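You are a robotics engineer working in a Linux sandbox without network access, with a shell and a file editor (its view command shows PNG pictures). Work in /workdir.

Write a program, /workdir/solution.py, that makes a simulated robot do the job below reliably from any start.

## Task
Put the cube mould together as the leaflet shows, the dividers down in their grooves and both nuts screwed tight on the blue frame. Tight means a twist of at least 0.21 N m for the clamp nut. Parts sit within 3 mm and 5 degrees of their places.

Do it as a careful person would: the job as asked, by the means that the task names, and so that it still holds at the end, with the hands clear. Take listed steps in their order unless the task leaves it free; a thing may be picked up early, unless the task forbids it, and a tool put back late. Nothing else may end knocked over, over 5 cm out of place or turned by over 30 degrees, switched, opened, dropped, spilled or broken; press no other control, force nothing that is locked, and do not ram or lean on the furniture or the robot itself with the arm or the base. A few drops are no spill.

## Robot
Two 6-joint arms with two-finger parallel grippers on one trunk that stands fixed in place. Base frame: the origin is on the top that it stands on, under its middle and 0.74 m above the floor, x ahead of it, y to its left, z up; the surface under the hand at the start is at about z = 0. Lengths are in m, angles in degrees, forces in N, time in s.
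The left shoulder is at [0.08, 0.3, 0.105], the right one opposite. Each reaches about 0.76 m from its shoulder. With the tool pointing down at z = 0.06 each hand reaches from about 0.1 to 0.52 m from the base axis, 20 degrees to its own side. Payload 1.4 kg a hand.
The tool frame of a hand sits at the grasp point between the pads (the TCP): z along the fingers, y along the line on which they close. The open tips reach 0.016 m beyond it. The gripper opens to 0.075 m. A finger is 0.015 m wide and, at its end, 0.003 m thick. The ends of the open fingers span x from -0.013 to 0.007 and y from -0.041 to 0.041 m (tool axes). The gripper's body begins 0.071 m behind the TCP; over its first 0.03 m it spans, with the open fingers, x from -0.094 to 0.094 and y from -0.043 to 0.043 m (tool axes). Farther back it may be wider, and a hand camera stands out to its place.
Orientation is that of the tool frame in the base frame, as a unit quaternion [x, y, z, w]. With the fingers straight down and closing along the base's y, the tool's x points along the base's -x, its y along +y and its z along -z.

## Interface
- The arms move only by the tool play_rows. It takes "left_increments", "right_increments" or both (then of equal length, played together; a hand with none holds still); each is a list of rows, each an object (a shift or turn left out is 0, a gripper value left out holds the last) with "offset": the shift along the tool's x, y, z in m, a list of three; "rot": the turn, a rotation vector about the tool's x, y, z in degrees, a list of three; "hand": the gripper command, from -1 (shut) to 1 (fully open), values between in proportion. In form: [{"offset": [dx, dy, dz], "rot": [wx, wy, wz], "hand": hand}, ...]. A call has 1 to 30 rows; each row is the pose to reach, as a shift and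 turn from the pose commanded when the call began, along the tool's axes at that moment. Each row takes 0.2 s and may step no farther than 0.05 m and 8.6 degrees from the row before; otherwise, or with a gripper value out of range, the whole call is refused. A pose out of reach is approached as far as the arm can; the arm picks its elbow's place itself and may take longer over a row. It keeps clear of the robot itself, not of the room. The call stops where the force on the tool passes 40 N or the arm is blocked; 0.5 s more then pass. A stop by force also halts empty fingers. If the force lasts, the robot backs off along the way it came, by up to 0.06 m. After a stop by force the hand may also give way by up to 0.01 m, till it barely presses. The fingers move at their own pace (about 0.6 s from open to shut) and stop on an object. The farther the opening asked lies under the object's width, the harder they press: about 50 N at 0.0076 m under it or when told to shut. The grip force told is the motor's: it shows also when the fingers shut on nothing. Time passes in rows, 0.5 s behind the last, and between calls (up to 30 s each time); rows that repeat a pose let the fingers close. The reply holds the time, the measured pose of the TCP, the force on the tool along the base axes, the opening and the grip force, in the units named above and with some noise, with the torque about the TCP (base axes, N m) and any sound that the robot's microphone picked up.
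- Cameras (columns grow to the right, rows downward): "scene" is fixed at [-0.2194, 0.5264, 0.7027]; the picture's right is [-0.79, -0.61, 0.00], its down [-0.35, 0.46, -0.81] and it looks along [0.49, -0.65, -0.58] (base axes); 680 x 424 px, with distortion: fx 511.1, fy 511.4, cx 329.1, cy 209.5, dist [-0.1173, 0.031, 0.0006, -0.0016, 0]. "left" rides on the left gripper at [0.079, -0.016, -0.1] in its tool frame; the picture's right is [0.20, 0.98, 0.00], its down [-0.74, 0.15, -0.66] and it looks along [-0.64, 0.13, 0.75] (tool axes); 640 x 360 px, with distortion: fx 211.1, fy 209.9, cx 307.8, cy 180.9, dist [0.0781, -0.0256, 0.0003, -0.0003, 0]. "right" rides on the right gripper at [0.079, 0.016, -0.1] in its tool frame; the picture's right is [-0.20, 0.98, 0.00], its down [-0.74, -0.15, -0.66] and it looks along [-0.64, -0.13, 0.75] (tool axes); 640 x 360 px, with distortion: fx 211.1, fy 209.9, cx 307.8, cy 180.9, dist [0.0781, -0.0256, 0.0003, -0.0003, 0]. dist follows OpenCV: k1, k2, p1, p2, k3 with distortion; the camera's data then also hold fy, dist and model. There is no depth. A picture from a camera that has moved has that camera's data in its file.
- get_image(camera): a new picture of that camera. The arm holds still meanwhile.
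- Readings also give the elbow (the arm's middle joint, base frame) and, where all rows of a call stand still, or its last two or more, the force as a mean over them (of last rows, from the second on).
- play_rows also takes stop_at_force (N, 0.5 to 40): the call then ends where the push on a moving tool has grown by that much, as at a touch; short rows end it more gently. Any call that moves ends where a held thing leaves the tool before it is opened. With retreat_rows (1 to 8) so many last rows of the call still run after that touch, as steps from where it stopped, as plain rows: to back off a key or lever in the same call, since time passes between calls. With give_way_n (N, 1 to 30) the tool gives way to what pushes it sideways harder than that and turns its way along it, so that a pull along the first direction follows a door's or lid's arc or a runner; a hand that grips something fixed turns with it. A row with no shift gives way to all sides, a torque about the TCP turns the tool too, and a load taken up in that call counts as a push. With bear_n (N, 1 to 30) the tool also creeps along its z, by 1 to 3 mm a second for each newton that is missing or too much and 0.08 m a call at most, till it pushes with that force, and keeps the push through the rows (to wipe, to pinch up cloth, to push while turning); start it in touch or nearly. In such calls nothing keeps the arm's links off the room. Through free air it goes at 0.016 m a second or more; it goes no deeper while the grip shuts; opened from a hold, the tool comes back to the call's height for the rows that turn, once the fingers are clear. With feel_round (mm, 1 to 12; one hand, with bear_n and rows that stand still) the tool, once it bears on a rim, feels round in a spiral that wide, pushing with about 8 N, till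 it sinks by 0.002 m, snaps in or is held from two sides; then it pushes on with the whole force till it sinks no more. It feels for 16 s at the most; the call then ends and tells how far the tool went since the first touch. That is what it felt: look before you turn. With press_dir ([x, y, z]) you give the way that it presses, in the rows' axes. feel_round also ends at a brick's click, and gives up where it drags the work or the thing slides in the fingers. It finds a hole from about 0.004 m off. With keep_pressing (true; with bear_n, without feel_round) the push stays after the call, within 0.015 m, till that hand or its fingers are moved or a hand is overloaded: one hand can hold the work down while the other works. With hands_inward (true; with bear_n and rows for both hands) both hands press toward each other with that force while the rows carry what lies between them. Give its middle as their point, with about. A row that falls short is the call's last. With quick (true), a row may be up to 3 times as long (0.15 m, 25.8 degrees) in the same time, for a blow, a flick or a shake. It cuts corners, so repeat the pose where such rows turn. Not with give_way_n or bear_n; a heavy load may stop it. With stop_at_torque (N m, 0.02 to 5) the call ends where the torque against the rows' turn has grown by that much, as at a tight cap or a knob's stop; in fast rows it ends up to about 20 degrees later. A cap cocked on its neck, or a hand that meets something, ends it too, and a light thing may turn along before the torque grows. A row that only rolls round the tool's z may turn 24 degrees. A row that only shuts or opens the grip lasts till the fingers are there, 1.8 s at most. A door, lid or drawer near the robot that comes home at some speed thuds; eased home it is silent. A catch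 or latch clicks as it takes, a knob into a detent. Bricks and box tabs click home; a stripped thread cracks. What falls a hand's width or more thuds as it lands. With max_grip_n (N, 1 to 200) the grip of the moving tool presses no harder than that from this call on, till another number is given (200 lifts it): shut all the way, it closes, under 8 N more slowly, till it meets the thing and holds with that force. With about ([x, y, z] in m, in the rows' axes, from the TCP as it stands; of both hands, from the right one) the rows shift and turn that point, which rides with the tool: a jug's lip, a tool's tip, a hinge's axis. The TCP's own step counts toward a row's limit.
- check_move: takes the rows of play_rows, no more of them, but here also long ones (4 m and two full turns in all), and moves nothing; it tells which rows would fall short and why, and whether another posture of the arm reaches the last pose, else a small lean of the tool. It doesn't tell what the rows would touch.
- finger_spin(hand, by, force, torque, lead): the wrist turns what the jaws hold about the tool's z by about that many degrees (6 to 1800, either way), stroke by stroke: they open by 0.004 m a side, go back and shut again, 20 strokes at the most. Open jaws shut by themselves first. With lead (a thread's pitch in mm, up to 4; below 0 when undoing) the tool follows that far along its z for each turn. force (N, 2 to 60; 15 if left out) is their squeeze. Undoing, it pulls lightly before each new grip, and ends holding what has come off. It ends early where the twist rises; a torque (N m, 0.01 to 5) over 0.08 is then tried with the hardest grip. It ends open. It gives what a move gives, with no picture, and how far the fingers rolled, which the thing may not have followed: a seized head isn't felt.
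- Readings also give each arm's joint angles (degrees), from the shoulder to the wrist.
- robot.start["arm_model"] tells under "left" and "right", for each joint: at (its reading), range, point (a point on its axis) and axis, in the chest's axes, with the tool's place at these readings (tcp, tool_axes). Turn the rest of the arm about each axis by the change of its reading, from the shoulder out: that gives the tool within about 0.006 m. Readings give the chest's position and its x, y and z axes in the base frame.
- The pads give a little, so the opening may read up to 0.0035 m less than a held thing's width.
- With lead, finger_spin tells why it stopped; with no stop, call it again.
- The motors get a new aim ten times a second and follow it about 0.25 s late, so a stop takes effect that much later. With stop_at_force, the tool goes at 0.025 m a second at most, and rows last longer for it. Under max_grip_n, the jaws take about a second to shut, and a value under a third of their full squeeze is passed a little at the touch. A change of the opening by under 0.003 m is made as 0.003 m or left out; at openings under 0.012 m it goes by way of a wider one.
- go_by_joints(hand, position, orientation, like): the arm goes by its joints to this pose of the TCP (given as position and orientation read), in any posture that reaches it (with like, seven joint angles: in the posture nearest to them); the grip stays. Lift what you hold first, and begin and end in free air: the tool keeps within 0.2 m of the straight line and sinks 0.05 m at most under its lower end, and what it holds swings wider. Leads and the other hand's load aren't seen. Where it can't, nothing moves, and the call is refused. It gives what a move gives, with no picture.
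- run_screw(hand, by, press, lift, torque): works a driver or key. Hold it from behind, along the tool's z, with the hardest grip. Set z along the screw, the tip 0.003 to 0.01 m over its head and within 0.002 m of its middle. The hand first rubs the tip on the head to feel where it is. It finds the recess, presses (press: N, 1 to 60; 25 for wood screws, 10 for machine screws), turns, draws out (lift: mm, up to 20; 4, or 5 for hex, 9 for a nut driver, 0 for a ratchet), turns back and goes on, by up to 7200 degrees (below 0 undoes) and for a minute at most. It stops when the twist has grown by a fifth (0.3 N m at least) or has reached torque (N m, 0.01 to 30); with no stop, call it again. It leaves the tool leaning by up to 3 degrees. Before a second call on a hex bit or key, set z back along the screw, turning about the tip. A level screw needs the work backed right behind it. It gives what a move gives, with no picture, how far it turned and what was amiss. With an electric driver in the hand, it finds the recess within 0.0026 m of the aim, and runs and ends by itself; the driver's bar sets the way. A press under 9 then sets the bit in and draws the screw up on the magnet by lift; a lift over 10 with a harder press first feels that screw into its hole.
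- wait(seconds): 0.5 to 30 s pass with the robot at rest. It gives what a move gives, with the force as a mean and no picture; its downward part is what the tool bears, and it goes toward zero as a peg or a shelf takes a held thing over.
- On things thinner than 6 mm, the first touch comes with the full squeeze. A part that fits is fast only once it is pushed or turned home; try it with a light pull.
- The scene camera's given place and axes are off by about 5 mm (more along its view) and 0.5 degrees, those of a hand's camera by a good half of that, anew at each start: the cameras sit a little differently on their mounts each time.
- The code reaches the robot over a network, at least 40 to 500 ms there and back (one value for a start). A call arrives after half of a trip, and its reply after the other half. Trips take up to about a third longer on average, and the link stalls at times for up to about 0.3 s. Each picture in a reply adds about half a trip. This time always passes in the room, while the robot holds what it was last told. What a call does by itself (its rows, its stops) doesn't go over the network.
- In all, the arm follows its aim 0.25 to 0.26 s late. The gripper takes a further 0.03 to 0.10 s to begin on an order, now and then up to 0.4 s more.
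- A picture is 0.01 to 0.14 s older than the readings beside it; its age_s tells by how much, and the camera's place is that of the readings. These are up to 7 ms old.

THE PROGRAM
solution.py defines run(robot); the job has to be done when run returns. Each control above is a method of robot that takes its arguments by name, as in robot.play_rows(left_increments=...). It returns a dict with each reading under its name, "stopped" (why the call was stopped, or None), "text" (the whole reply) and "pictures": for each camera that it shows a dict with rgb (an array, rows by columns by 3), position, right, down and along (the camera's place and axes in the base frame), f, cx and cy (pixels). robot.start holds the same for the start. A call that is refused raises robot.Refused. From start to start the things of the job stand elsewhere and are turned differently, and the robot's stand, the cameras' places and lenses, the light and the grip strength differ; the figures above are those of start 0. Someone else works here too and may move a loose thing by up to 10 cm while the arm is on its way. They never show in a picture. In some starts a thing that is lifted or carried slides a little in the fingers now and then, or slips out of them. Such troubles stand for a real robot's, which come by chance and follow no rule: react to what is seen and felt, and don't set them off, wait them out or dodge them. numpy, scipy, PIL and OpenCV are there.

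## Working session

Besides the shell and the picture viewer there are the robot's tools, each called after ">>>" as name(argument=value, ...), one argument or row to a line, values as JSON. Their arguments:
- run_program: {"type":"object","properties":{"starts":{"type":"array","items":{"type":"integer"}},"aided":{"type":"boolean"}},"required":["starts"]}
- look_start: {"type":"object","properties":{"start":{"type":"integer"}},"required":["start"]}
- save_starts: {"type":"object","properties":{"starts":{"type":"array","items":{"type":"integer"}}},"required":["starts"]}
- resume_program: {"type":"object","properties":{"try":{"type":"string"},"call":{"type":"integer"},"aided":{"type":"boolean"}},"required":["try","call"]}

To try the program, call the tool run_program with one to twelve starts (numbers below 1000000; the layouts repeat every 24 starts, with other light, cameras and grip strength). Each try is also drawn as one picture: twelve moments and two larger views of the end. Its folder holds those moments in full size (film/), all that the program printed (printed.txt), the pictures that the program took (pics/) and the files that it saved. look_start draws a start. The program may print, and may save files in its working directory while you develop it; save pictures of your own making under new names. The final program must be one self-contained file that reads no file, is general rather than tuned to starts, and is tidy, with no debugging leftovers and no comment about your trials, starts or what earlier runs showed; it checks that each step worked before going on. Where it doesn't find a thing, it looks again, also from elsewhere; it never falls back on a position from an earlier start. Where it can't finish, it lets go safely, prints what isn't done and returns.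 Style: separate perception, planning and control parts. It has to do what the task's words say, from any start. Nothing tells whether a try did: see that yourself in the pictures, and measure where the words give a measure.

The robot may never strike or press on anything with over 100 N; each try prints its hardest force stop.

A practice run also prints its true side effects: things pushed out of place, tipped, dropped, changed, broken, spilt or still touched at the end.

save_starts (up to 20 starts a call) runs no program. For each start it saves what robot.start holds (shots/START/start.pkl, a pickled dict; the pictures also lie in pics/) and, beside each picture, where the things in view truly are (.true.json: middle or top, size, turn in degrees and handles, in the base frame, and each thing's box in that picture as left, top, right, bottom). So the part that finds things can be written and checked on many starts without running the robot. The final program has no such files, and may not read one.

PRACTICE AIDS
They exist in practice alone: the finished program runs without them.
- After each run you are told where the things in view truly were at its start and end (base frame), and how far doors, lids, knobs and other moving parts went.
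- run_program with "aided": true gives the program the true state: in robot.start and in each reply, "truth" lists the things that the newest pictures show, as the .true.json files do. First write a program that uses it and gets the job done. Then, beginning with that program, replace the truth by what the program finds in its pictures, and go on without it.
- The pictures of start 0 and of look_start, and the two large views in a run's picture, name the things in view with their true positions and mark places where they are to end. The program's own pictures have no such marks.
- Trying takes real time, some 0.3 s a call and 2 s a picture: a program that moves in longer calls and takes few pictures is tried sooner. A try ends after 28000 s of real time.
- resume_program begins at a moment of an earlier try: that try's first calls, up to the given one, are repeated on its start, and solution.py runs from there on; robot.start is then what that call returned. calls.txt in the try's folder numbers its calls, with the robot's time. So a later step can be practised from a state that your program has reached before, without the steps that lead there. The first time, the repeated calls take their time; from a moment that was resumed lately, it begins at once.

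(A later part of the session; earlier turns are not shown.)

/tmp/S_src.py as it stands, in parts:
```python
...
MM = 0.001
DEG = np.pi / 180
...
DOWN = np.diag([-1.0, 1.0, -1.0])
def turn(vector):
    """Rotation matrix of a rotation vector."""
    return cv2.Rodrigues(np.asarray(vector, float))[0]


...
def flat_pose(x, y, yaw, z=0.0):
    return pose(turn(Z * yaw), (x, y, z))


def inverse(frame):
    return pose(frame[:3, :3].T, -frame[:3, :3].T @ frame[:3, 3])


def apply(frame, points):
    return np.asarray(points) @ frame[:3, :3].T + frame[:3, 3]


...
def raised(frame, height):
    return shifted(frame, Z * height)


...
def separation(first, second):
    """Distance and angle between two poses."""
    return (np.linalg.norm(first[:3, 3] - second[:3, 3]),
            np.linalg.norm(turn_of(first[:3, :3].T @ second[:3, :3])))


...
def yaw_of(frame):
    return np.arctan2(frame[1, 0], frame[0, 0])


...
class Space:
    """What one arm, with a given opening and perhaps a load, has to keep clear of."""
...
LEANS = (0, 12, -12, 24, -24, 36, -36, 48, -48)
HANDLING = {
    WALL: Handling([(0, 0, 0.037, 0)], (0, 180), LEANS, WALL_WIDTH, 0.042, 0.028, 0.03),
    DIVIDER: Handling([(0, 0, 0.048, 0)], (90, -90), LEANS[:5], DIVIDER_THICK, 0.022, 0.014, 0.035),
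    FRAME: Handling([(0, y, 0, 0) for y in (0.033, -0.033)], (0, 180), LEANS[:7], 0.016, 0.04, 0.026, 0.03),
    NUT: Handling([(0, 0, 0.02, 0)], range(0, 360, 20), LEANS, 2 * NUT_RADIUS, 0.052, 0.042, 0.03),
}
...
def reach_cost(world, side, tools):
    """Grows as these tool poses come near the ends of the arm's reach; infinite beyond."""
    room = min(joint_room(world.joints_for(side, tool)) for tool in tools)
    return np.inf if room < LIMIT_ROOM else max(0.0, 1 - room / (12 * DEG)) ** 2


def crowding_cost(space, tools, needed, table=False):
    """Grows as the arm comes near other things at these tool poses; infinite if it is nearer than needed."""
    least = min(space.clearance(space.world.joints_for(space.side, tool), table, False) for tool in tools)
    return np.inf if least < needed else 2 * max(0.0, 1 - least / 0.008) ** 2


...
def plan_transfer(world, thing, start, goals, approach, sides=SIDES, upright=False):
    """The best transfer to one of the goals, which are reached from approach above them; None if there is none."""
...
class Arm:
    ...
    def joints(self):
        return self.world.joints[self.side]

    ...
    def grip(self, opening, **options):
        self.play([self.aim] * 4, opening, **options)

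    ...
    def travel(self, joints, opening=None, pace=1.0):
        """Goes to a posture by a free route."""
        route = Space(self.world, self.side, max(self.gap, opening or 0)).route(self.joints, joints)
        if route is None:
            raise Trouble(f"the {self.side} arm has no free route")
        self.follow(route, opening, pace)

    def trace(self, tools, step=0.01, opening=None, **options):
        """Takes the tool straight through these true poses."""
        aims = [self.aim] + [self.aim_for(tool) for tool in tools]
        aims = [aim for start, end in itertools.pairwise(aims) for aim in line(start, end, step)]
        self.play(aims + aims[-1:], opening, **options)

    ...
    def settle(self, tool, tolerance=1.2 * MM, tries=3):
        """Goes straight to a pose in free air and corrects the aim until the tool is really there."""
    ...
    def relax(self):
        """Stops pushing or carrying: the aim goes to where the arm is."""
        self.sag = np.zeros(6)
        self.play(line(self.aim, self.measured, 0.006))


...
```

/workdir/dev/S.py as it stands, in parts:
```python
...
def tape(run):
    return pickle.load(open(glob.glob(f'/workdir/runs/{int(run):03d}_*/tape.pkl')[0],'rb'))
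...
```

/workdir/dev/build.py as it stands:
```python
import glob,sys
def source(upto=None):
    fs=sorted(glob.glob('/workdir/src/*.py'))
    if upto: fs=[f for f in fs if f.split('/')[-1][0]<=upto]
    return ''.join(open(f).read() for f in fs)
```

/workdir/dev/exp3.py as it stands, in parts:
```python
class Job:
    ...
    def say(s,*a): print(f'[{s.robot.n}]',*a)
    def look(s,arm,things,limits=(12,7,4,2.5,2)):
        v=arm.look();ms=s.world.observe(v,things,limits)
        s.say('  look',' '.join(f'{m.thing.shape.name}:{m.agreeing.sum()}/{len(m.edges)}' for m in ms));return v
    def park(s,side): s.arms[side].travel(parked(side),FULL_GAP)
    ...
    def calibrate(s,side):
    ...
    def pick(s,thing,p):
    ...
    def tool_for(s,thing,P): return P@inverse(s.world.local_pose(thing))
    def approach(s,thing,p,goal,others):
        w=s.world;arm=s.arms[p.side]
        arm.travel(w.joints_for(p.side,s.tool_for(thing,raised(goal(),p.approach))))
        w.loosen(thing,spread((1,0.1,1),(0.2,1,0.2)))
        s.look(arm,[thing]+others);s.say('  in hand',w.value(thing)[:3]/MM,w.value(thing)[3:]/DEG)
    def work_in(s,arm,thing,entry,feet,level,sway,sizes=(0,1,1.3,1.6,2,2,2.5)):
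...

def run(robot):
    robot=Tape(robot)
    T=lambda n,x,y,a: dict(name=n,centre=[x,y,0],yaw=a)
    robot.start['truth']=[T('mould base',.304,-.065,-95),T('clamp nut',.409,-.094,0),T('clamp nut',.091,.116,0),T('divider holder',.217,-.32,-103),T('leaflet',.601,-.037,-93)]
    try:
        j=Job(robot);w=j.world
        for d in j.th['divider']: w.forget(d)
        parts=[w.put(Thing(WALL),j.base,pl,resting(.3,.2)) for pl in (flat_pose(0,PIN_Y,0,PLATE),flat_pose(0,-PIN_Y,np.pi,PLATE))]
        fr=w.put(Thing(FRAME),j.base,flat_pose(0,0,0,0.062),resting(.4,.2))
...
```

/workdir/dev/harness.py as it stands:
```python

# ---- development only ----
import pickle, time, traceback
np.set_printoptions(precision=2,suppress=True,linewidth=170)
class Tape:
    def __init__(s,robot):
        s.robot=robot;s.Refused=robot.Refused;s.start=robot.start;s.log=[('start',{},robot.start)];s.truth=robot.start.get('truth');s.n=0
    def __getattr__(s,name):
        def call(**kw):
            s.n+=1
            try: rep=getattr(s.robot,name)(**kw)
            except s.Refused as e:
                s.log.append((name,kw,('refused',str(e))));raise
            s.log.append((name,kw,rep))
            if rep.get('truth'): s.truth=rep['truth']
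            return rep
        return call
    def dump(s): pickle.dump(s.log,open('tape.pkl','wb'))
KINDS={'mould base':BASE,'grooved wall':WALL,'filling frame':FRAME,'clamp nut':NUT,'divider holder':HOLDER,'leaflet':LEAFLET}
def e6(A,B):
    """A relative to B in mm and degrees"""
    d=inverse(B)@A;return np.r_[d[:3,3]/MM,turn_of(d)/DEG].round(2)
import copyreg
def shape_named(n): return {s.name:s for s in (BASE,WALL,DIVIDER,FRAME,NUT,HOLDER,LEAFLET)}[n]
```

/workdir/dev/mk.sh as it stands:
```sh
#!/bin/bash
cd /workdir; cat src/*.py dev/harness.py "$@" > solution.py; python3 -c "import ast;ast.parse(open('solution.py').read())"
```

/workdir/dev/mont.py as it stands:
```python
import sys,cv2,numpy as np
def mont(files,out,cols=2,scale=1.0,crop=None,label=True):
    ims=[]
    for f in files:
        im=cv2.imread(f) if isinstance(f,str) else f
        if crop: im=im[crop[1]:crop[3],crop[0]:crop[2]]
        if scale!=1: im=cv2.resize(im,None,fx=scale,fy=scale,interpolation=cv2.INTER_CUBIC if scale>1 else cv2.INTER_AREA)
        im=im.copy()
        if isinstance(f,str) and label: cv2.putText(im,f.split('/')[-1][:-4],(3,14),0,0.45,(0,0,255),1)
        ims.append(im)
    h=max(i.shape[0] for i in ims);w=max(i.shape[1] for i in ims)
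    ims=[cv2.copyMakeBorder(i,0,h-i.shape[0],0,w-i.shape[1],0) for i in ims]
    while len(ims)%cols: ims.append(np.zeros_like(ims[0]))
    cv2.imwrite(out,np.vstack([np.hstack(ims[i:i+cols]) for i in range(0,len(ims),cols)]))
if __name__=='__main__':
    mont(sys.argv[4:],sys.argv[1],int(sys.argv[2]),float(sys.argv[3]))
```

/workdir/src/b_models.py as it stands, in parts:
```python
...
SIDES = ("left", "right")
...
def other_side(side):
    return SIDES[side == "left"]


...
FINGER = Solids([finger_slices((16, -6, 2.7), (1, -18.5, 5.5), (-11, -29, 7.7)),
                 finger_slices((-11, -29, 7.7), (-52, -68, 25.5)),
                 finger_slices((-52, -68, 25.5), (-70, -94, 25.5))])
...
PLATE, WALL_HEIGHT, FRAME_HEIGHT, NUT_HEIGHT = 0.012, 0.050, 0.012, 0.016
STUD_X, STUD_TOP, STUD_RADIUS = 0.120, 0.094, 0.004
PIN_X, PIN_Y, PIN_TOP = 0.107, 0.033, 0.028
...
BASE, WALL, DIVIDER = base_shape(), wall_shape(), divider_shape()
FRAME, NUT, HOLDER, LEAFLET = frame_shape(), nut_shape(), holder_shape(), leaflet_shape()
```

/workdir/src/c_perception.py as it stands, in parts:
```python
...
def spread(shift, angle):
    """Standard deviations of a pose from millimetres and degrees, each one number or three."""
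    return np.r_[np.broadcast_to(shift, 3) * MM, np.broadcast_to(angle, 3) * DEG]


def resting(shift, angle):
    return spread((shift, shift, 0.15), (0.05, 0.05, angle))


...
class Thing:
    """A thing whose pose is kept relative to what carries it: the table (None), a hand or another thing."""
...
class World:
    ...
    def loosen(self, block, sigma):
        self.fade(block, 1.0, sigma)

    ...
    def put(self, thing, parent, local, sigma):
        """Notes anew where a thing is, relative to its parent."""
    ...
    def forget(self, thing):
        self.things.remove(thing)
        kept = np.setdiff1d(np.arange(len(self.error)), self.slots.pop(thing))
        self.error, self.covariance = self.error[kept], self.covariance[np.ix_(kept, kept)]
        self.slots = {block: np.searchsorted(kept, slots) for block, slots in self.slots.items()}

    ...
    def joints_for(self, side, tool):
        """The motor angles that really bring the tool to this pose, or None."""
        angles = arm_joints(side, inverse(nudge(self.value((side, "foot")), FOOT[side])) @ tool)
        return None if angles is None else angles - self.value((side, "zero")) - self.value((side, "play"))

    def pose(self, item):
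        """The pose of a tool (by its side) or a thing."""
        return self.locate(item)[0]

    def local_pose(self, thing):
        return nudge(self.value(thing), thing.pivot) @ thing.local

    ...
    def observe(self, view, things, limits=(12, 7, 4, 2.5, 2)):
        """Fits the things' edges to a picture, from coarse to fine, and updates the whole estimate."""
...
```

View /workdir/start0/pics/000_scene.png

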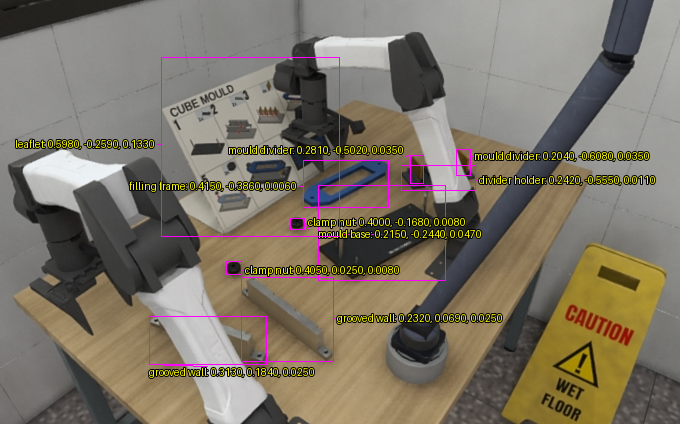

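```bash
cd /workdir; python3 - <<'E'
s=open('dev/exp3.py').read()
head=s[:s.index('def run(robot):')]
tail='''
def turning_grasp(lean):
    rotation=turn(Y*lean*DEG)@DOWN
    g=pose(rotation,Z*0.02+rotation[:,0]*3*MM)
    return raised(g,max(0,4*MM-apply(g,FINGER.corners)[:,2].min()))
def plan_strokes(world,nut,seat,sides=SIDES):
    best=(0,None)
    for lean in LEANS:
      for side in sides:
        sp=Space(world,side,0.042,[nut]);g=turning_grasp(lean)
        tools=[seat@flat_pose(0,0,-a*DEG)@g for a in range(0,360,4)]
        free=[reach_cost(world,side,[t])<0.6 and crowding_cost(sp,[t],1.5*MM)<np.inf for t in tools]
        for i in range(90):
            if free[i] and not free[i-1]:
                n=next(k for k in range(90) if not free[(i+k)%90])
                if n>best[0]: best=(n,side,[flat_pose(0,0,-4*(i+k)*DEG)@g for k in range(n)])
      if best[0]>30: break
    return best[1:]
def run(robot):
    robot=Tape(robot)
    T=lambda n,x,y,a: dict(name=n,centre=[x,y,0],yaw=a)
    robot.start['truth']=[T('mould base',.304,-.065,-95),T('clamp nut',.409,-.094,0),T('clamp nut',.091,.116,0),T('divider holder',.217,-.32,-103),T('leaflet',.601,-.037,-93)]
    try:
        j=Job(robot);w=j.world
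        for d in j.th['divider']: w.forget(d)
        parts=[w.put(Thing(WALL),j.base,pl,resting(.3,.2)) for pl in (flat_pose(0,PIN_Y,0,PLATE),flat_pose(0,-PIN_Y,np.pi,PLATE))]
        fr=w.put(Thing(FRAME),j.base,flat_pose(0,0,0,0.062),resting(.4,.2))
        for side,n in zip(('right','left'),j.th['nut']):
            j.calibrate(side);arm=j.arms[side];h=HANDLING[NUT]
            x=max((-STUD_X,STUD_X),key=lambda x:apply(w.pose(j.base),(x,0,0))[1]*(1 if side=='left' else -1))
            p=plan_transfer(w,n,w.pose(n),[w.pose(j.base)@flat_pose(x,0,a*DEG,0.078) for a in range(0,360,30)],0.028,[side],True)
            j.pick(n,p)
            a0=yaw_of(inverse(w.pose(j.base))@p.goal)
            at=lambda z=0:w.pose(j.base)@flat_pose(x,0,a0,STUD_TOP+z)
            p.approach=0.012
            j.approach(n,p,at,[j.base,fr])
            arm.settle(j.tool_for(n,at(0.004)))
            j.look(arm,[n,j.base,fr])
            k=j.work_in(arm,n,at(-0.008),[(0,0,0)],STUD_TOP,(1.5,1.5,3))
            arm.trace([j.tool_for(n,at(-0.017))],0.003);j.say('down',k,e6(w.pose(n),at()),arm.force)
            seat=lambda:w.pose(j.base)@flat_pose(x,0,0,0.074)
            arm.relax();arm.grip(0.042)
            w.put(n,j.base,flat_pose(x,0,0,0.082),spread((.3,.3,2),(.3,.3,.1)))
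            j.look(arm,[n,j.base,fr]);j.say('nut z',w.local_pose(n)[:3,3]/MM)
            sd,way=plan_strokes(w,n,seat(),[side]);j.say('span',4*len(way)-4)
            now=int(np.argmin([separation(seat()@g,arm.tool)[1] for g in way]))
            def state(tag,i):
                j.say(tag,e6(arm.tool,seat()@way[i])[[0,1,2,5]],'roll',round(arm.joints[5]/DEG,1),'windup',e6(arm.aim,arm.measured)[5],arm.force,arm.moment[2],arm.gap)
            for k in range(14):
                arm.trace([seat()@g for g in way[:now+1][::-2]+way[:1]],0.04)
                if k==0: arm.settle(seat()@way[0])
                arm.grip(0,max_grip_n=15)
                try: arm.trace([seat()@g for g in way[::2]+way[-1:]],0.04,stop_at_torque=0.15);state('forth',-1);now=len(way)-1;stop=False
                except Trouble as e:
                    now=int(np.argmin([separation(seat()@g,arm.tool)[1] for g in way]));stop=True
                    j.say(e,robot.log[-1][2]['text'].split('\\n')[-2:]);state('stopped',now)
                arm.grip(0.042)
                if stop: j.say('aim-measured',e6(arm.aim,arm.measured));arm.aim=arm.measured
                w.loosen(n,spread((0,0,1),0));j.look(arm,[n,j.base,fr]);j.say('nut z',w.local_pose(n)[2,3]/MM,[t['centre'][2] for t in robot.truth if t['name']=='clamp nut'])
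                if stop and w.local_pose(n)[2,3]<0.0755: break
            mid=len(way)//4
            step=1 if mid>now else -1
            arm.trace([seat()@way[i] for i in range(now,mid+step,step)],0.04);state('open',mid)
            arm.grip(0,max_grip_n=200);state('shut hard',mid)
            for i in range(mid+1,len(way)):
                arm.trace([seat()@way[i]],0.04);state(f'tighten {4*(i-mid)}',i)
                if abs(arm.moment[2])>(0.45 if side=='right' else 0.9): break
            r=robot.wait(seconds=1);j.say(r['text'].replace('\\n','; ')[:700])
            arm.relax();state('relaxed',i)
            arm.grip(0.045,max_grip_n=200);arm.trace([raised(arm.tool,0.03)]);j.look(arm,[j.base,fr,n]);j.say('base',w.pose(j.base)[:2,3],yaw_of(w.pose(j.base))/DEG);j.park(side)
    except Exception: traceback.print_exc()
    finally: robot.dump()
'''
open('dev/exp5.py','w').write(head+tail)
E
dev/mk.sh dev/exp5.py; grep -n "def look" -A4 dev/exp5.py
```

```text
13:    def look(s,arm,things,limits=(12,7,4,2.5,2)):
14-        v=arm.look();ms=s.world.observe(v,things,limits)
15-        s.say('  look',' '.join(f'{m.thing.shape.name}:{m.agreeing.sum()}/{len(m.edges)}' for m in ms));return v
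16-    def park(s,side): s.arms[side].travel(parked(side),FULL_GAP)
17-    def view(s,arm,thing,dist=(0.2,0.3),room=0.025):
```

>>> resume_program(
  try="009_start7",
  call=259,
  aided=true,
)

```text
start 7: the program ran to its end; ended at 1295 s after 279 calls; force stops 0; side effects: none; picture: runs/015_start7/film.png
truly, at the start (base frame, m): mould base middle [0.304, -0.065, 0.047], turned -95.0 degrees; grooved wall middle [0.232, 0.256, 0.025], turned 85.0 degrees; grooved wall middle [0.44, 0.267, 0.025], turned -4.0 degrees; mould divider middle [0.232, -0.255, 0.035], turned -103.0 degrees; mould divider middle [0.222, -0.298, 0.035], turned -103.0 degrees; mould divider middle [0.212, -0.341, 0.035], turned -103.0 degrees; mould divider middle [0.202, -0.384, 0.035], turned -103.0 degrees; filling frame middle [0.374, -0.45, 0.006], turned -92.0 degrees; clamp nut middle [0.409, -0.094, 0.008], turned 112.0 degrees; clamp nut middle [0.091, 0.116, 0.008], turned 162.0 degrees; divider holder middle [0.217, -0.32, 0.011], turned -103.0 degrees; leaflet middle [0.601, -0.037, 0.133], turned -93.0 degrees
truly, at the end (base frame, m): mould base middle [0.304, -0.066, 0.047], turned -95.0 degrees; grooved wall middle [0.271, -0.062, 0.037], turned 85.0 degrees; grooved wall middle [0.337, -0.068, 0.037], turned -95.0 degrees; mould divider middle [0.306, -0.037, 0.037], turned -95.0 degrees; mould divider middle [0.301, -0.093, 0.037], turned -95.0 degrees; mould divider middle [0.296, -0.149, 0.037], turned -95.0 degrees; filling frame middle [0.303, -0.066, 0.073], turned 85.0 degrees; clamp nut middle [0.293, -0.185, 0.081], turned 178.0 degrees; clamp nut middle [0.172, -0.018, 0.008], turned -108.0 degrees; divider holder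 middle [0.217, -0.32, 0.011], turned -103.0 degrees; leaflet middle [0.601, -0.037, 0.133], turned -93.0 degrees
e:150/169
[238] nut z 77.15444096263214 [0.081, 0.008]
[243] forth [-11.49  -3.07   0.77  -0.45] roll -110.5 windup 0.64 [-1.4 -1.5  4.6] 0.05 0.0
[245]   look nut:5/42 base:98/113 frame:151/166
[245] nut z 76.96364932484678 [0.081, 0.008]
[250] forth [-11.61  -3.25   1.19  -0.39] roll -110.7 windup 0.59 [-2.5 -1.7  5.1] 0.02 0.0
[252]   look nut:5/42 base:98/114 frame:157/173
[252] nut z 76.66490260555179 [0.081, 0.008]
[257] forth [-11.57  -2.33   1.17  -0.28] roll -110.8 windup 0.46 [-1.  -2.   4.1] 0.03 0.0
[259]   look nut:4/42 base:98/111 frame:156/166
[259] nut z 77.2610118764151 [0.081, 0.008]
[264] forth [-4.59  6.98  1.37 -0.13] roll -111.2 windup 0.14 [-0.9 -1.7  3.6] 0.01 0.0004
[266]   look nut:1/33 base:100/115 frame:133/175
[266] nut z 75.21199994378817 [0.081, 0.008]
[270] the left arm was stopped: stopped in row 17 (left hand): the held thing left the tool; the commanded pose is now the measured one ['chest axes: [[1.0, 0.0, 0.0], [0.0, 1.0, 0.0], [0.0, 0.0, 1.0]]', 'stopped in row 17 (left hand): the held thing left the tool; the commanded pose is now the measured one']
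[270] stopped [16.43  1.14 -1.75 -0.51] roll 20.8 windup 0.0 [0.6 0.1 0.4] -0.01 0.0
[271] aim-measured [ 3.26  1.29 -0.75 -0.32  0.76 -0.03]
[272]   look nut:5/42 base:86/102 frame:124/157
[272] nut z 73.61134962586239 [0.081, 0.008]
[273] open [ 7.7  -1.04  2.02  0.5 ] roll 57.0 windup -0.41 [ 1.4 -1.   2.9] -0.02 0.0425
[274] shut hard [8.24 2.95 1.47 0.54] roll 56.8 windup -0.39 [-0.3 -0.8  4.1] -0.05 0.0072
[275] tighten 4 [ 8.54  2.92  1.65 -0.47] roll 53.9 windup 0.63 [-2.6  2.6  2.5] 0.14 0.0072
[276] tighten 8 [ 8.74  2.65  1.55 -0.79] roll 50.4 windup 0.96 [-0.8  2.3  2.4] 0.09 0.0068
[277] tighten 12 [ 8.92  2.66  1.41 -0.4 ] roll 46.2 windup 0.6 [-0.1  1.7  3. ] 0.11 0.0068
[278] tighten 16 [ 9.44  2.59  1.4  -0.51] roll 42.6 windup 0.7 [-2.5  3.2  1.3] 0.16 0.0068
Traceback (most recent call last):
  File "solution.py", line 1483, in run
    arm.trace([seat()@way[i]],0.04);state(f'tighten {4*(i-mid)}',i)
    ~~~~~~~~~^^^^^^^^^^^^^^^^^^^^^^
  File "solution.py", line 1224, in trace
    self.play(aims + aims[-1:], opening, **options)
    ~~~~~~~~~^^^^^^^^^^^^^^^^^^^^^^^^^^^^^^^^^^^^^^
  File "solution.py", line 1183, in play
    raise Trouble(f"the {self.side} arm was stopped: {reply['stopped'] or 'out of reach'}")
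<run_path>.Trouble: the left arm was stopped: stopped in row 2 (left hand): the held thing left the tool; the commanded pose is now the measured one
```

```bash
cd /workdir; head -c 9000 runs/015_start7/printed.txt | cut -c1-210 | head -90
```

```text
[2]   look base:72/90
[4]   look base:97/97
[6]   look base:102/102
[8]   look base:112/113
[8] right zero [ 0.06  0.33 -0.04  0.49 -0.88 -0.38]
[8] pick nut right 0 0.0
[11]   look nut:41/42
[16]   shut 0.0288 [-1.11  0.29  0.07  0.   -0.09  0.12] [2.3 1.7 0.8]
[17]   lifted 0.0288 sag [-1.23 -0.35  1.96] [ 0.1  -0.2   0.27] [5.3 2.8 0.3] [0.02 0.04 0.04]
[19]   look nut:23/23 base:107/115 frame:124/128
[19]   in hand [1.1  0.04 0.89] [ 0.09  0.28 -0.  ]
[22]   look nut:23/23 base:105/113 frame:120/124
[23]    work 0 [0.58] [ 0.54 -0.28  8.59 -0.11 -0.38 -0.14] [2.2 0.4 8.4]
[25]    work 1 [-8.7] [-1.15  0.66 -0.69  0.23  0.29 -0.33] [ 0.9  0.2 -0.2]
[26] down 1 [ -1.37   1.21 -12.24   0.24   0.32  -0.33] [1.6 0.3 5.5]
[29]   look nut:26/42 base:94/109 frame:96/99
[29] nut z [119.95  -0.45  81.27]
[29] span 244
[36] forth [ 0.13 -1.19  0.16 -0.69] roll -111.8 windup 0.19 [ 0.5 -1.3 -0.1] 0.06 0.0292
[38]   look nut:25/42 base:21/22 frame:69/72
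[38] nut z 80.12627304324181 [0.089]
[43] forth [-0.06 -0.56  0.33 -0.8 ] roll -111.5 windup 0.3 [0.5 0.1 0. ] 0.09 0.0292
[45]   look nut:28/42 base:22/22 frame:69/72
[45] nut z 79.4121537175293 [0.088]
[50] forth [ 1.05 -0.9   0.08 -0.77] roll -111.6 windup 0.27 [-0.1  0.1  0.7] 0.03 0.0295
[52]   look nut:27/42 base:22/22 frame:70/72
[52] nut z 78.69929578410525 [0.087]
[57] forth [ 0.92 -0.87  0.91 -0.58] roll -112.0 windup 0.08 [ 0.7  0.4 -0.1] 0.02 0.0295
[59]   look nut:28/42 base:22/22 frame:69/72
[59] nut z 77.92283705257779 [0.086]
[64] forth [ 0.4  -0.66  0.96 -0.51] roll -111.9 windup 0.02 [ 1.3  0.3 -0.2] 0.01 0.0292
[66]   look nut:28/42 base:22/22 frame:69/72
[66] nut z 77.2373356419263 [0.085]
[71] forth [ 0.27 -1.15 -0.1  -0.69] roll -111.7 windup 0.19 [ 0.6 -0.7  0. ] 0.05 0.0292
[73]   look nut:30/42 base:22/22 frame:70/72
[73] nut z 76.41535254383159 [0.085]
[78] forth [ 0.7  -0.88 -0.34 -0.81] roll -111.6 windup 0.31 [ 1.1  0.1 -0.5] 0.0 0.0295
[80]   look nut:25/42 base:21/22 frame:68/72
[80] nut z 75.66148371575238 [0.084]
[85] forth [ 1.02 -1.01  0.09 -0.76] roll -111.6 windup 0.26 [ 2.7 -0.3 -0.1] 0.06 0.0295
[87]   look nut:29/42 base:22/22 frame:68/73
[87] nut z 74.75411270254492 [0.083]
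[92] forth [ 0.32 -0.77  0.15 -0.77] roll -111.5 windup 0.27 [ 0.4 -0.1  0.7] 0.05 0.0292
[94]   look nut:28/42 base:22/22 frame:69/72
[94] nut z 73.988984988427 [0.082]
[99] forth [ 0.17 -1.15 -0.01 -1.7 ] roll -110.7 windup 1.2 [1.8 0.6 0. ] 0.15 0.0292
[101]   look nut:28/42 base:22/22 frame:53/71
[101] nut z 72.75950441267112 [0.081]
[106] forth [-3.27 -1.18 -0.69 -1.29] roll -110.7 windup 0.8 [ 2.5 -0.7  2.2] 0.21 0.0292
[108]   look nut:31/42 base:21/21 frame:51/71
[108] nut z 72.64271670870295 [0.081]
[113] forth [-1.97 -1.11 -0.54 -1.3 ] roll -110.9 windup 0.8 [ 0.5 -0.4  0.3] 0.08 0.0292
[115]   look nut:28/42 base:21/21 frame:52/72
[115] nut z 72.52840636968992 [0.081]
[120] forth [-1.8  -1.24 -0.4  -0.79] roll -111.4 windup 0.29 [ 1.6 -0.8  1. ] 0.05 0.0292
[122]   look nut:29/42 base:19/20 frame:51/71
[122] nut z 72.45459916347288 [0.081]
[127] forth [-3.49 -1.36 -0.54 -1.53] roll -110.5 windup 1.03 [ 0.8 -0.3  0.5] 0.15 0.0292
[129]   look nut:28/42 base:18/20 frame:48/72
[129] nut z 72.41029477184009 [0.081]
[131] open [-0.43 -0.31 -0.13  0.65] roll 55.4 windup -0.89 [ 0.1 -0.4 -0.1] 0.01 0.0421
[132] shut hard [ 0.07  0.48 -0.03  0.33] roll 55.7 windup -0.57 [0.2 0.4 0.5] 0.01 0.0288
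[133] tighten 4 [ 0.5   0.14 -0.04 -1.49] roll 53.6 windup 0.99 [ 0.6 -0.2  0.4] 0.15 0.0284
[134] tighten 8 [ 0.78  0.17 -0.24 -1.59] roll 50.0 windup 1.09 [-0.9 -2.   0.4] 0.15 0.0284
[135] tighten 12 [ 1.07 -0.34 -0.03 -1.85] roll 46.7 windup 1.36 [ 1.2 -0.2  0.2] 0.2 0.0284
[136] tighten 16 [ 1.21 -0.13 -0.12 -1.93] roll 43.1 windup 1.44 [-1.  -0.4  0.5] 0.21 0.0284
[137] tighten 20 [ 1.11 -0.16 -0.01 -2.08] roll 39.5 windup 1.58 [-0.9 -0.1  0. ] 0.21 0.0284
[138] tighten 24 [ 1.34  0.02  0.11 -2.29] roll 36.2 windup 1.8 [-1.5  0.1 -0.7] 0.24 0.0284
[139] tighten 28 [ 1.38 -0.05  0.13 -2.38] roll 32.7 windup 1.89 [-1.4  0.2 -0.8] 0.27 0.0284
[140] tighten 32 [ 1.45  0.1  -0.07 -2.27] roll 28.9 windup 1.77 [-4.3 -2.5 -0.2] 0.2 0.0284
[141] tighten 36 [ 1.39 -0.   -0.04 -2.22] roll 25.4 windup 1.72 [-1.6  0.7 -0.4] 0.21 0.0284
[142] tighten 40 [ 1.55 -0.15 -0.01 -2.37] roll 22.0 windup 1.88 [-2.3  1.4  0.5] 0.28 0.0284
[143] tighten 44 [ 1.37 -0.24  0.11 -2.47] roll 18.7 windup 1.98 [-2.2  1.1  0.3] 0.27 0.0284
[144] tighten 48 [ 1.12 -0.24  0.34 -2.73] roll 15.4 windup 2.23 [-2.3 -1.1 -0.4] 0.27 0.0284
[145] tighten 52 [ 1.1  -0.3   0.27 -2.81] roll 11.9 windup 2.31 [ 0.  -1.1 -0.2] 0.3 0.0284
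[146] tighten 56 [ 1.01 -0.41  0.31 -2.32] roll 8.1 windup 1.82 [ 1.5  0.5 -0.4] 0.26 0.0284
[147] tighten 60 [ 0.98 -0.59  0.24 -2.4 ] roll 4.8 windup 1.9 [ 0.3  0.4 -0.6] 0.28 0.0284
[148] tighten 64 [ 1.5  -0.83  0.36 -2.73] roll 1.7 windup 2.23 [-2.4 -1.2  0.3] 0.28 0.0284
[149] tighten 68 [ 1.6  -0.88  0.2  -3.2 ] roll -1.4 windup 2.7 [ 2.3  4.2 -0.2] 0.39 0.0284
[150] tighten 72 [ 0.85 -0.58  0.34 -3.8 ] roll -4.4 windup 3.3 [ 0.4  0.9 -0.9] 0.42 0.0288
[151] tighten 76 [ 0.14 -0.81  0.38 -2.81] roll -8.6 windup 2.31 [-1.3 -0.4  0.1] 0.31 0.0288
[152] tighten 80 [-1.24 -0.65  0.31 -2.09] roll -12.7 windup 1.59 [1.2 0.6 0. ] 0.21 0.0288
[153] tighten 84 [-0.27 -0.47  0.25 -2.75] roll -15.6 windup 2.25 [-1.9  0.1  0. ] 0.31 0.0288
[154] tighten 88 [-0.57 -0.57  0.28 -3.19] roll -18.8 windup 2.7 [-1.7  0.   0.2] 0.35 0.0288
[155] tighten 92 [-0.97 -0.62  0.11 -4.1 ] roll -21.3 windup 3.6 [1.2 1.6 0.4] 0.54 0.0288
[156] clock: 937.3; left_position: [0.1095, 0.4937, 0.186]; left_orientation: [-0.61, 0.791, 0.026, 0.036]; left_ft_force: [-0.5, 1.0, -0.3]; left_mean force: [0.1, 0.2, -0.09]; left_moment: [0.03, -0.03, 0.01]
[157] relaxed [-0.56 -0.14  0.11 -4.44] roll -21.2 windup 0.34 [-1.3 -1.8 -0.2] 0.17 0.0288
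[160]   look base:23/64 frame:106/184 nut:38/42
[160] base [ 0.3  -0.06] -95.171196203372
[163]   look base:111/113
```

View /workdir/runs/015_start7/film.png

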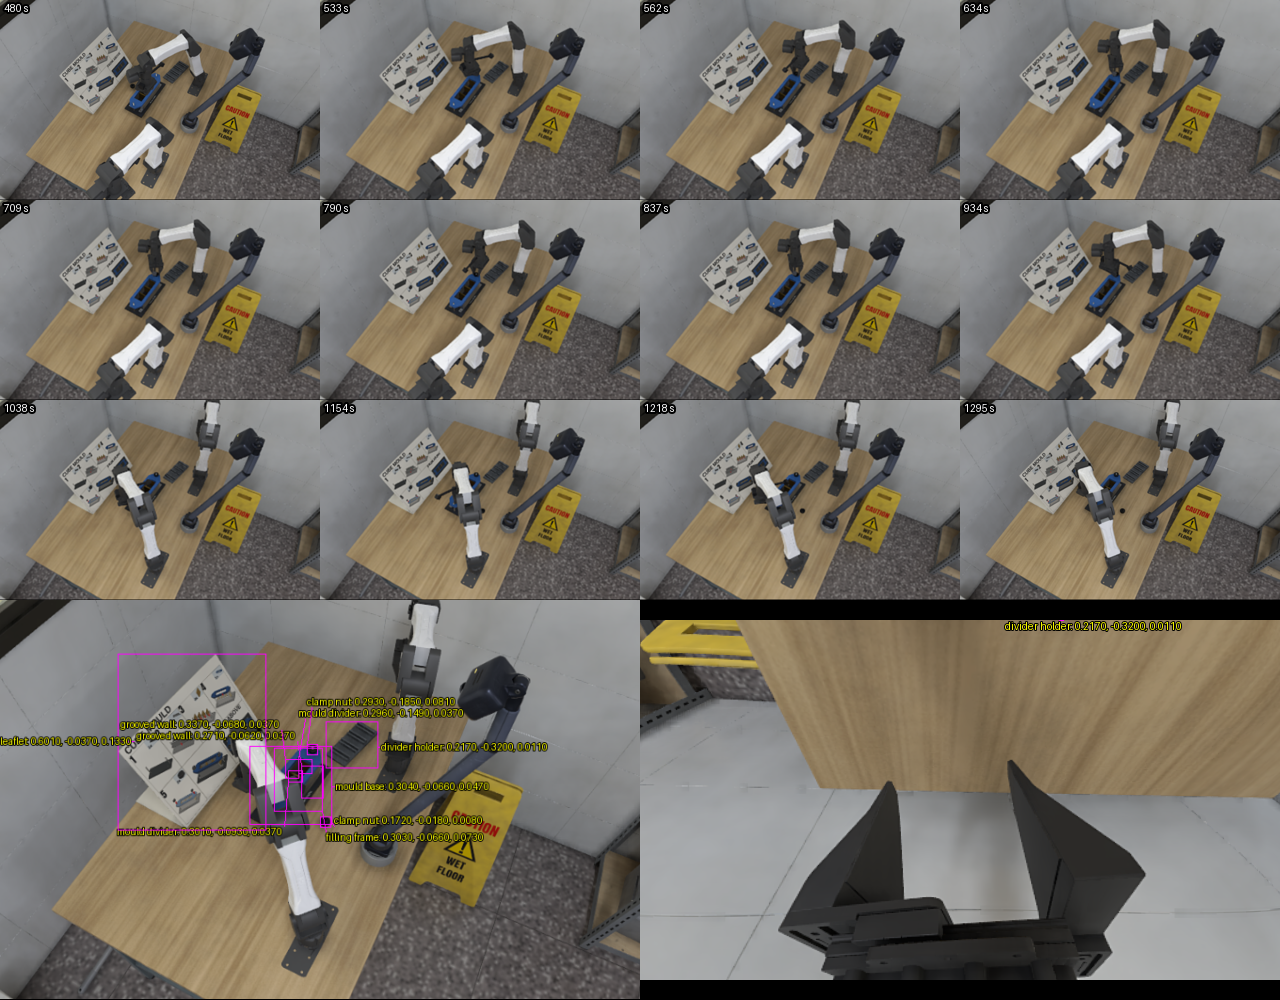

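```bash
cd /workdir; cat > /tmp/a.py <<'E'
exec(open('/workdir/dev/S.py').read())
L=tape(15)
for n,(name,kw,rep) in enumerate(L):
    if name=='get_image' and 25<n<200:
        print(n,[(t['name'][:7],t['centre'][2],t['yaw'],t['foot_top_z']) for t in rep['truth'] if t['name'] in('clamp nut','filling frame')])
print([t for t in L[160][2]['truth'] if t['name'] in('clamp nut','filling frame')])
E
python3 /tmp/a.py | cut -c1-600; sed -n 91,112p runs/015_start7/printed.txt | cut -c1-200
```

```text
29 [('filling', 0.068, 85.0, [0.062, 0.074]), ('clamp n', 0.09, 166.0, [0.082, 0.098]), ('clamp n', 0.008, 162.0, [0.0, 0.016])]
38 [('filling', 0.068, 85.0, [0.062, 0.074]), ('clamp n', 0.089, -72.0, [0.081, 0.097])]
45 [('filling', 0.068, 85.0, [0.062, 0.074]), ('clamp n', 0.088, 43.0, [0.08, 0.096])]
52 [('filling', 0.068, 85.0, [0.062, 0.074]), ('clamp n', 0.087, 160.0, [0.079, 0.095])]
59 [('filling', 0.068, 85.0, [0.062, 0.074]), ('clamp n', 0.086, -83.0, [0.078, 0.094])]
66 [('filling', 0.068, 85.0, [0.062, 0.074]), ('clamp n', 0.085, 39.0, [0.077, 0.093])]
73 [('filling', 0.068, 85.0, [0.062, 0.074]), ('clamp n', 0.085, 155.0, [0.077, 0.093])]
80 [('filling', 0.068, 85.0, [0.062, 0.074]), ('clamp n', 0.084, -89.0, [0.076, 0.092])]
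87 [('filling', 0.068, 85.0, [0.062, 0.074]), ('clamp n', 0.083, 30.0, [0.075, 0.091])]
94 [('filling', 0.068, 85.0, [0.062, 0.074]), ('clamp n', 0.082, 153.0, [0.074, 0.09])]
101 [('filling', 0.072, 85.0, [0.06, 0.083]), ('clamp n', 0.081, -83.0, [0.073, 0.089])]
108 [('filling', 0.072, 85.0, [0.06, 0.084]), ('clamp n', 0.081, -108.0, [0.073, 0.089])]
115 [('filling', 0.072, 85.0, [0.06, 0.085]), ('clamp n', 0.081, -127.0, [0.073, 0.089])]
122 [('filling', 0.073, 85.0, [0.06, 0.085]), ('clamp n', 0.081, -145.0, [0.073, 0.089])]
129 [('filling', 0.073, 85.0, [0.06, 0.087]), ('clamp n', 0.081, -177.0, [0.073, 0.089])]
160 [('filling', 0.074, 85.0, [0.059, 0.089]), ('clamp n', 0.081, 119.0, [0.073, 0.089])]
163 [('filling', 0.074, 85.0, [0.059, 0.089]), ('clamp n', 0.081, 119.0, [0.073, 0.089])]
165 [('filling', 0.074, 85.0, [0.059, 0.089]), ('clamp n', 0.081, 119.0, [0.073, 0.089])]
167 [('filling', 0.074, 85.0, [0.059, 0.089]), ('clamp n', 0.081, 119.0, [0.073, 0.089])]
169 [('filling', 0.074, 85.0, [0.059, 0.089]), ('clamp n', 0.081, 119.0, [0.073, 0.089])]
172 [('filling', 0.074, 85.0, [0.059, 0.089]), ('clamp n', 0.081, 119.0, [0.073, 0.089]), ('clamp n', 0.008, 162.0, [0.0, 0.016])]
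180 [('filling', 0.074, 85.0, [0.059, 0.089]), ('clamp n', 0.081, 119.0, [0.073, 0.089]), ('clamp n', 0.115, -143.0, [0.107, 0.124])]
183 [('filling', 0.074, 85.0, [0.059, 0.089]), ('clamp n', 0.081, 119.0, [0.073, 0.089]), ('clamp n', 0.115, -143.0, [0.107, 0.123])]
188 [('filling', 0.074, 85.0, [0.059, 0.089]), ('clamp n', 0.081, 119.0, [0.073, 0.089]), ('clamp n', 0.099, -137.0, [0.083, 0.116])]
197 [('filling', 0.074, 85.0, [0.059, 0.089]), ('clamp n', 0.081, 122.0, [0.073, 0.089]), ('clamp n', 0.096, 126.0, [0.087, 0.106])]
[{'name': 'filling frame', 'centre': [0.304, -0.066, 0.074], 'size': [0.272, 0.082, 0.012], 'yaw': 85.0, 'tilt': 4, 'foot_top_z': [0.059, 0.089]}, {'name': 'clamp nut', 'centre': [0.293, -0.185, 0.081], 'size': [0.029, 0.029, 0.016], 'yaw': 119.0, 'tilt': 0, 'foot_top_z': [0.073, 0.089]}]
[165]   look base:92/92
[167]   look base:92/92
[169]   look base:93/93
[169] left zero [-0.68  0.85 -0.56  1.73  3.36 -4.02]
[169] pick nut left 0 0.0
[172]   look nut:42/42
[177]   shut 0.0288 [-0.07 -0.25 -0.   -0.18 -0.05 -0.02] [0.3 0.  0.6]
[178]   lifted 0.0288 sag [ 0.4  -1.79  1.75] [-0.39 -0.14  0.02] [-0.1 -0.5 -1.3] [0.03 0.02 0.  ]
[180]   look nut:22/23 base:20/25 frame:91/99
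[180]   in hand [-0.08 -0.1   0.5 ] [0.08 0.56 0.01]
[183]   look nut:23/23 base:19/24 frame:79/82
[184]    work 0 [-5.75] [ 0.65 -0.62  2.16 -0.25  0.14  0.04] [1.3 0.  0.2]
[185] down 0 [ 0.8  -1.09 -7.77 -0.92  0.06  0.04] [ 1.2 -0.5  5.3]
[188]   look nut:5/42 base:17/22 frame:75/77
[188] nut z [-119.91    0.36   83.1 ]
[188] span 240
[195] the left arm was stopped: stopped in row 19 (left hand): the torque grew by the amount asked; the commanded pose is now the measured one ['chest axes: [[1.0, 0.0, 0.0], [0.0, 1.0, 0.0], [0.0, 0.
[195] stopped [ 7.04  0.91 -6.96  1.92] roll 14.4 windup 0.0 [ 2.1 -2.6  2.7] -0.03 0.0292
[196] aim-measured [ 0.07  0.75 -0.15 -0.14 -0.08  0.  ]
[197]   look nut:21/42 base:107/116 frame:65/177
[197] nut z 81.70233746090176 [0.081, 0.096]
[201] the left arm was stopped: stopped in row 8 (left hand): the held thing left the tool; the commanded pose is now the measured one ['chest axes: [[1.0, 0.0, 0.0], [0.0, 1.0, 0.0], [0.0, 0.0, 1.0]]
```

```bash
cd /workdir; python3 - <<'E'
s=open('dev/exp5.py').read()
head=s[:s.index("        for side,n in zip(('right','left'),j.th['nut']):")]
tail='''        X_={}
        seat=lambda n:w.pose(j.base)@flat_pose(X_[n],0,0,0.074)
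        def truth(n):
            P=w.pose(n);t=min([t for t in robot.truth if t['name']=='clamp nut'],key=lambda t:np.linalg.norm(t['centre']-P[:3,3]))
            return t['centre'][2],t['yaw'],[(t['foot_top_z']) for t in robot.truth if t['name']=='filling frame']
        def look(arm,n):
            w.loosen(n,spread((0,0,.5),0));w.observe(arm.look(),[n,j.base,fr],(4,2.5,2));j.say('nut z',round(w.local_pose(n)[2,3]/MM,2),round(w.local_pose(fr)[2,3]/MM,2),truth(n))
        def go(arm,n,way,i):
            now=int(np.argmin([separation(seat(n)@g,arm.tool)[1] for g in way]));step=1 if i>now else -1
            arm.trace([seat(n)@way[k] for k in list(range(now,i,2*step))+[i]],0.04)
        def arrive(arm,n,way):
            j.park(other_side(arm.side))
            h=raised(seat(n)@way[0],0.03);arm.travel(w.joints_for(arm.side,h),0.042);look(arm,n);arm.settle(raised(seat(n)@way[0],0.03));arm.settle(seat(n)@way[0])
        def run_down(arm,n,way,until):
            for k in range(13):
                left=(w.local_pose(n)[2,3]-until)/0.00125*90
                if left<10: break
                last=int(min(left,len(way)-1))
                go(arm,n,way,0);arm.grip(0,max_grip_n=200);stop=False
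                try: arm.trace([seat(n)@g for g in way[:last:2]+[way[last]]],0.04,stop_at_torque=0.15)
                except Trouble as e: stop=True;j.say(e)
                now=int(np.argmin([separation(seat(n)@g,arm.tool)[1] for g in way]))
                j.say('forth',4*now,e6(arm.tool,seat(n)@way[now])[[0,1,2,5]],arm.force,arm.moment[2],arm.gap)
                arm.grip(0.042)
                if stop: j.say('aim-measured',e6(arm.aim,arm.measured));arm.aim=arm.measured
                n.local=raised(n.local,-0.00125*now/90);look(arm,n)
                if stop: break
        def tighten(arm,n,way,count):
            mid=len(way)//4;go(arm,n,way,mid);arm.grip(0,max_grip_n=200)
            for i in range(mid+1,mid+count):
                arm.trace([seat(n)@way[i]]*2,0.04)
                t=''
                if (i-mid)%2==0: arm.look();t=truth(n)
                j.say('tighten',4*(i-mid),e6(arm.tool,seat(n)@way[i])[[0,1,2]],'windup',e6(arm.aim,arm.measured)[5],arm.force,arm.moment[2],arm.gap,t)
            arm.relax();arm.grip(0.042);look(arm,n)
        def leave(arm): arm.trace([raised(arm.tool,0.03)]);j.park(arm.side)
        jobs=[]
        for side,n in zip(('right','left'),j.th['nut']):
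            j.calibrate(side);arm=j.arms[side];h=HANDLING[NUT]
            X_[n]=x=max((-STUD_X,STUD_X),key=lambda x:apply(w.pose(j.base),(x,0,0))[1]*(1 if side=='left' else -1))
            p=plan_transfer(w,n,w.pose(n),[w.pose(j.base)@flat_pose(x,0,a*DEG,0.078) for a in range(0,360,30)],0.028,[side],True)
            j.pick(n,p)
            a0=yaw_of(inverse(w.pose(j.base))@p.goal)
            at=lambda z=0:w.pose(j.base)@flat_pose(x,0,a0,STUD_TOP+z)
            p.approach=0.012
            j.approach(n,p,at,[j.base,fr])
            arm.settle(j.tool_for(n,at(0.004)))
            j.look(arm,[n,j.base,fr])
            k=j.work_in(arm,n,at(-0.008),[(0,0,0)],STUD_TOP,(1.5,1.5,3))
            arm.trace([j.tool_for(n,at(-0.017))],0.003);j.say('down',k,e6(w.pose(n),at()),arm.force)
            arm.relax();arm.grip(0.042)
            w.put(n,j.base,flat_pose(x,0,0,0.082),spread((.3,.3,1),(.3,.3,.1)));look(arm,n)
            sd,way=plan_strokes(w,n,seat(n),[side]);j.say('span',4*len(way)-4);jobs.append((arm,n,way))
            run_down(arm,n,way,0.0749 if side=='right' else 0.07)
            leave(arm)
        j.say('MARK')
        for k,(arm,n,way) in enumerate(jobs+jobs[:1]):
            arrive(arm,n,way)
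            if k==0: run_down(arm,n,way,0.07)
            tighten(arm,n,way,17 if k<2 else 9);leave(arm)
    except Exception: traceback.print_exc()
    finally: robot.dump()
'''
open('dev/exp6.py','w').write(head+tail)
E
dev/mk.sh dev/exp6.py
```

```text
(no output)
```

>>> resume_program(
  try="009_start7",
  call=259,
  aided=true,
)

```text
start 7: the program ran to its end; ended at 1315 s after 320 calls; force stops 0; side effects: none; picture: runs/016_start7/film.png
truly, at the start (base frame, m): mould base middle [0.304, -0.065, 0.047], turned -95.0 degrees; grooved wall middle [0.232, 0.256, 0.025], turned 85.0 degrees; grooved wall middle [0.44, 0.267, 0.025], turned -4.0 degrees; mould divider middle [0.232, -0.255, 0.035], turned -103.0 degrees; mould divider middle [0.222, -0.298, 0.035], turned -103.0 degrees; mould divider middle [0.212, -0.341, 0.035], turned -103.0 degrees; mould divider middle [0.202, -0.384, 0.035], turned -103.0 degrees; filling frame middle [0.374, -0.45, 0.006], turned -92.0 degrees; clamp nut middle [0.409, -0.094, 0.008], turned 112.0 degrees; clamp nut middle [0.091, 0.116, 0.008], turned 162.0 degrees; divider holder middle [0.217, -0.32, 0.011], turned -103.0 degrees; leaflet middle [0.601, -0.037, 0.133], turned -93.0 degrees
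truly, at the end (base frame, m): mould base middle [0.304, -0.065, 0.047], turned -95.0 degrees; grooved wall middle [0.271, -0.062, 0.037], turned 85.0 degrees; grooved wall middle [0.337, -0.068, 0.037], turned -95.0 degrees; mould divider middle [0.306, -0.037, 0.037], turned -95.0 degrees; mould divider middle [0.301, -0.093, 0.037], turned -95.0 degrees; mould divider middle [0.295, -0.148, 0.037], turned -95.0 degrees; filling frame middle [0.304, -0.065, 0.068], turned 85.0 degrees; clamp nut middle [0.293, -0.185, 0.082], turned 20.0 degrees; clamp nut middle [0.314, 0.054, 0.082], turned 153.0 degrees; divider holder middle [0.217, -0.32, 0.011], turned -103.0 degrees
[[0.062, 0.074]])
[257] nut z 73.75 62.62 (0.082, -180.0, [[0.062, 0.074]])
[264] tighten 4 [ 0.89 -0.58  0.44] windup 2.25 [-2.6  0.7  0.1] 0.13 0.0288 
[266] tighten 8 [ 0.61 -0.1   0.14] windup 2.55 [-2.2  1.6 -0.1] 0.2 0.0288 (0.082, 175.0, [[0.062, 0.074]])
[267] tighten 12 [ 0.68 -0.12  0.1 ] windup 2.91 [-0.7  0.9 -0.1] 0.2 0.0288 
[269] tighten 16 [ 0.39 -0.38  0.06] windup 2.91 [-1.1  0.3 -0.3] 0.24 0.0288 (0.082, 168.0, [[0.062, 0.074]])
[270] tighten 20 [ 0.01 -0.36 -0.04] windup 3.0 [-1.4  0.2  0.3] 0.25 0.0288 
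[272] tighten 24 [-0.66 -0.24  0.18] windup 2.4 [-0.3  0.6  0.3] 0.18 0.0284 (0.082, 167.0, [[0.062, 0.074]])
[273] tighten 28 [-1.6  -0.31  0.16] windup 2.88 [ 2.3 -1.5  1.3] 0.24 0.0284 
[275] tighten 32 [-1.29 -0.53  0.  ] windup 3.64 [ 0.3 -1.6  0.1] 0.3 0.0284 (0.082, 165.0, [[0.062, 0.074]])
[276] tighten 36 [-1.23 -0.52  0.09] windup 3.73 [-0.4 -1.5  0.9] 0.36 0.0284 
[278] tighten 40 [-1.1  -0.5  -0.06] windup 4.14 [ 0.6  0.4 -0.5] 0.42 0.0284 (0.082, 159.0, [[0.062, 0.074]])
[279] tighten 44 [-0.76 -0.46 -0.03] windup 4.21 [-1.5 -1.   0.3] 0.46 0.0284 
[281] tighten 48 [-0.7  -0.87 -0.22] windup 4.45 [-0.4 -0.6  1.2] 0.45 0.0284 (0.082, 154.0, [[0.062, 0.074]])
[282] tighten 52 [ 0.01 -0.88 -0.2 ] windup 4.29 [ 0.  -0.8  1.1] 0.4 0.0288 
[284] tighten 56 [-0.99 -0.84 -0.  ] windup 3.27 [0.5 0.4 1.4] 0.33 0.0288 (0.082, 153.0, [[0.062, 0.074]])
[285] tighten 60 [-1.92 -0.57  0.21] windup 2.5 [-0.2 -0.4  1.8] 0.2 0.0284 
[287] tighten 64 [-2.31 -0.56 -0.12] windup 3.2 [ 0.1 -0.4  1.5] 0.3 0.0284 (0.082, 153.0, [[0.062, 0.074]])
[290] nut z 73.58 62.71 (0.082, 153.0, [[0.062, 0.074]])
[296] nut z 73.58 62.76 (0.082, 34.0, [[0.062, 0.074]])
[304] tighten 4 [0.05 0.42 0.15] windup 2.63 [-0.6 -0.5  0.1] 0.19 0.0288 
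[306] tighten 8 [-1.06  0.91  0.51] windup 2.41 [-1.3  0.2  0.2] 0.15 0.0284 (0.082, 34.0, [[0.062, 0.074]])
[307] tighten 12 [-1.37  0.69  0.43] windup 3.09 [-0.7 -0.3 -0.3] 0.21 0.0284 
[309] tighten 16 [-1.67  0.61  0.4 ] windup 3.42 [-0.7  0.4 -0.6] 0.27 0.0284 (0.082, 33.0, [[0.062, 0.074]])
[310] tighten 20 [-2.01  0.46  0.4 ] windup 4.12 [ 0.  -0.1  0.8] 0.42 0.0284 
[312] tighten 24 [-2.15  0.31  0.5 ] windup 3.76 [-1.3  0.3 -0.1] 0.35 0.0284 (0.082, 27.0, [[0.062, 0.074]])
[313] tighten 28 [-2.02  0.32  0.59] windup 3.96 [-0.7  0.1  0.7] 0.35 0.0284 
[315] tighten 32 [-2.03  0.49  0.47] windup 3.8 [-0.8  0.5 -1. ] 0.33 0.0284 (0.082, 20.0, [[0.062, 0.074]])
[318] nut z 73.59 62.75 (0.082, 20.0, [[0.062, 0.074]])
```

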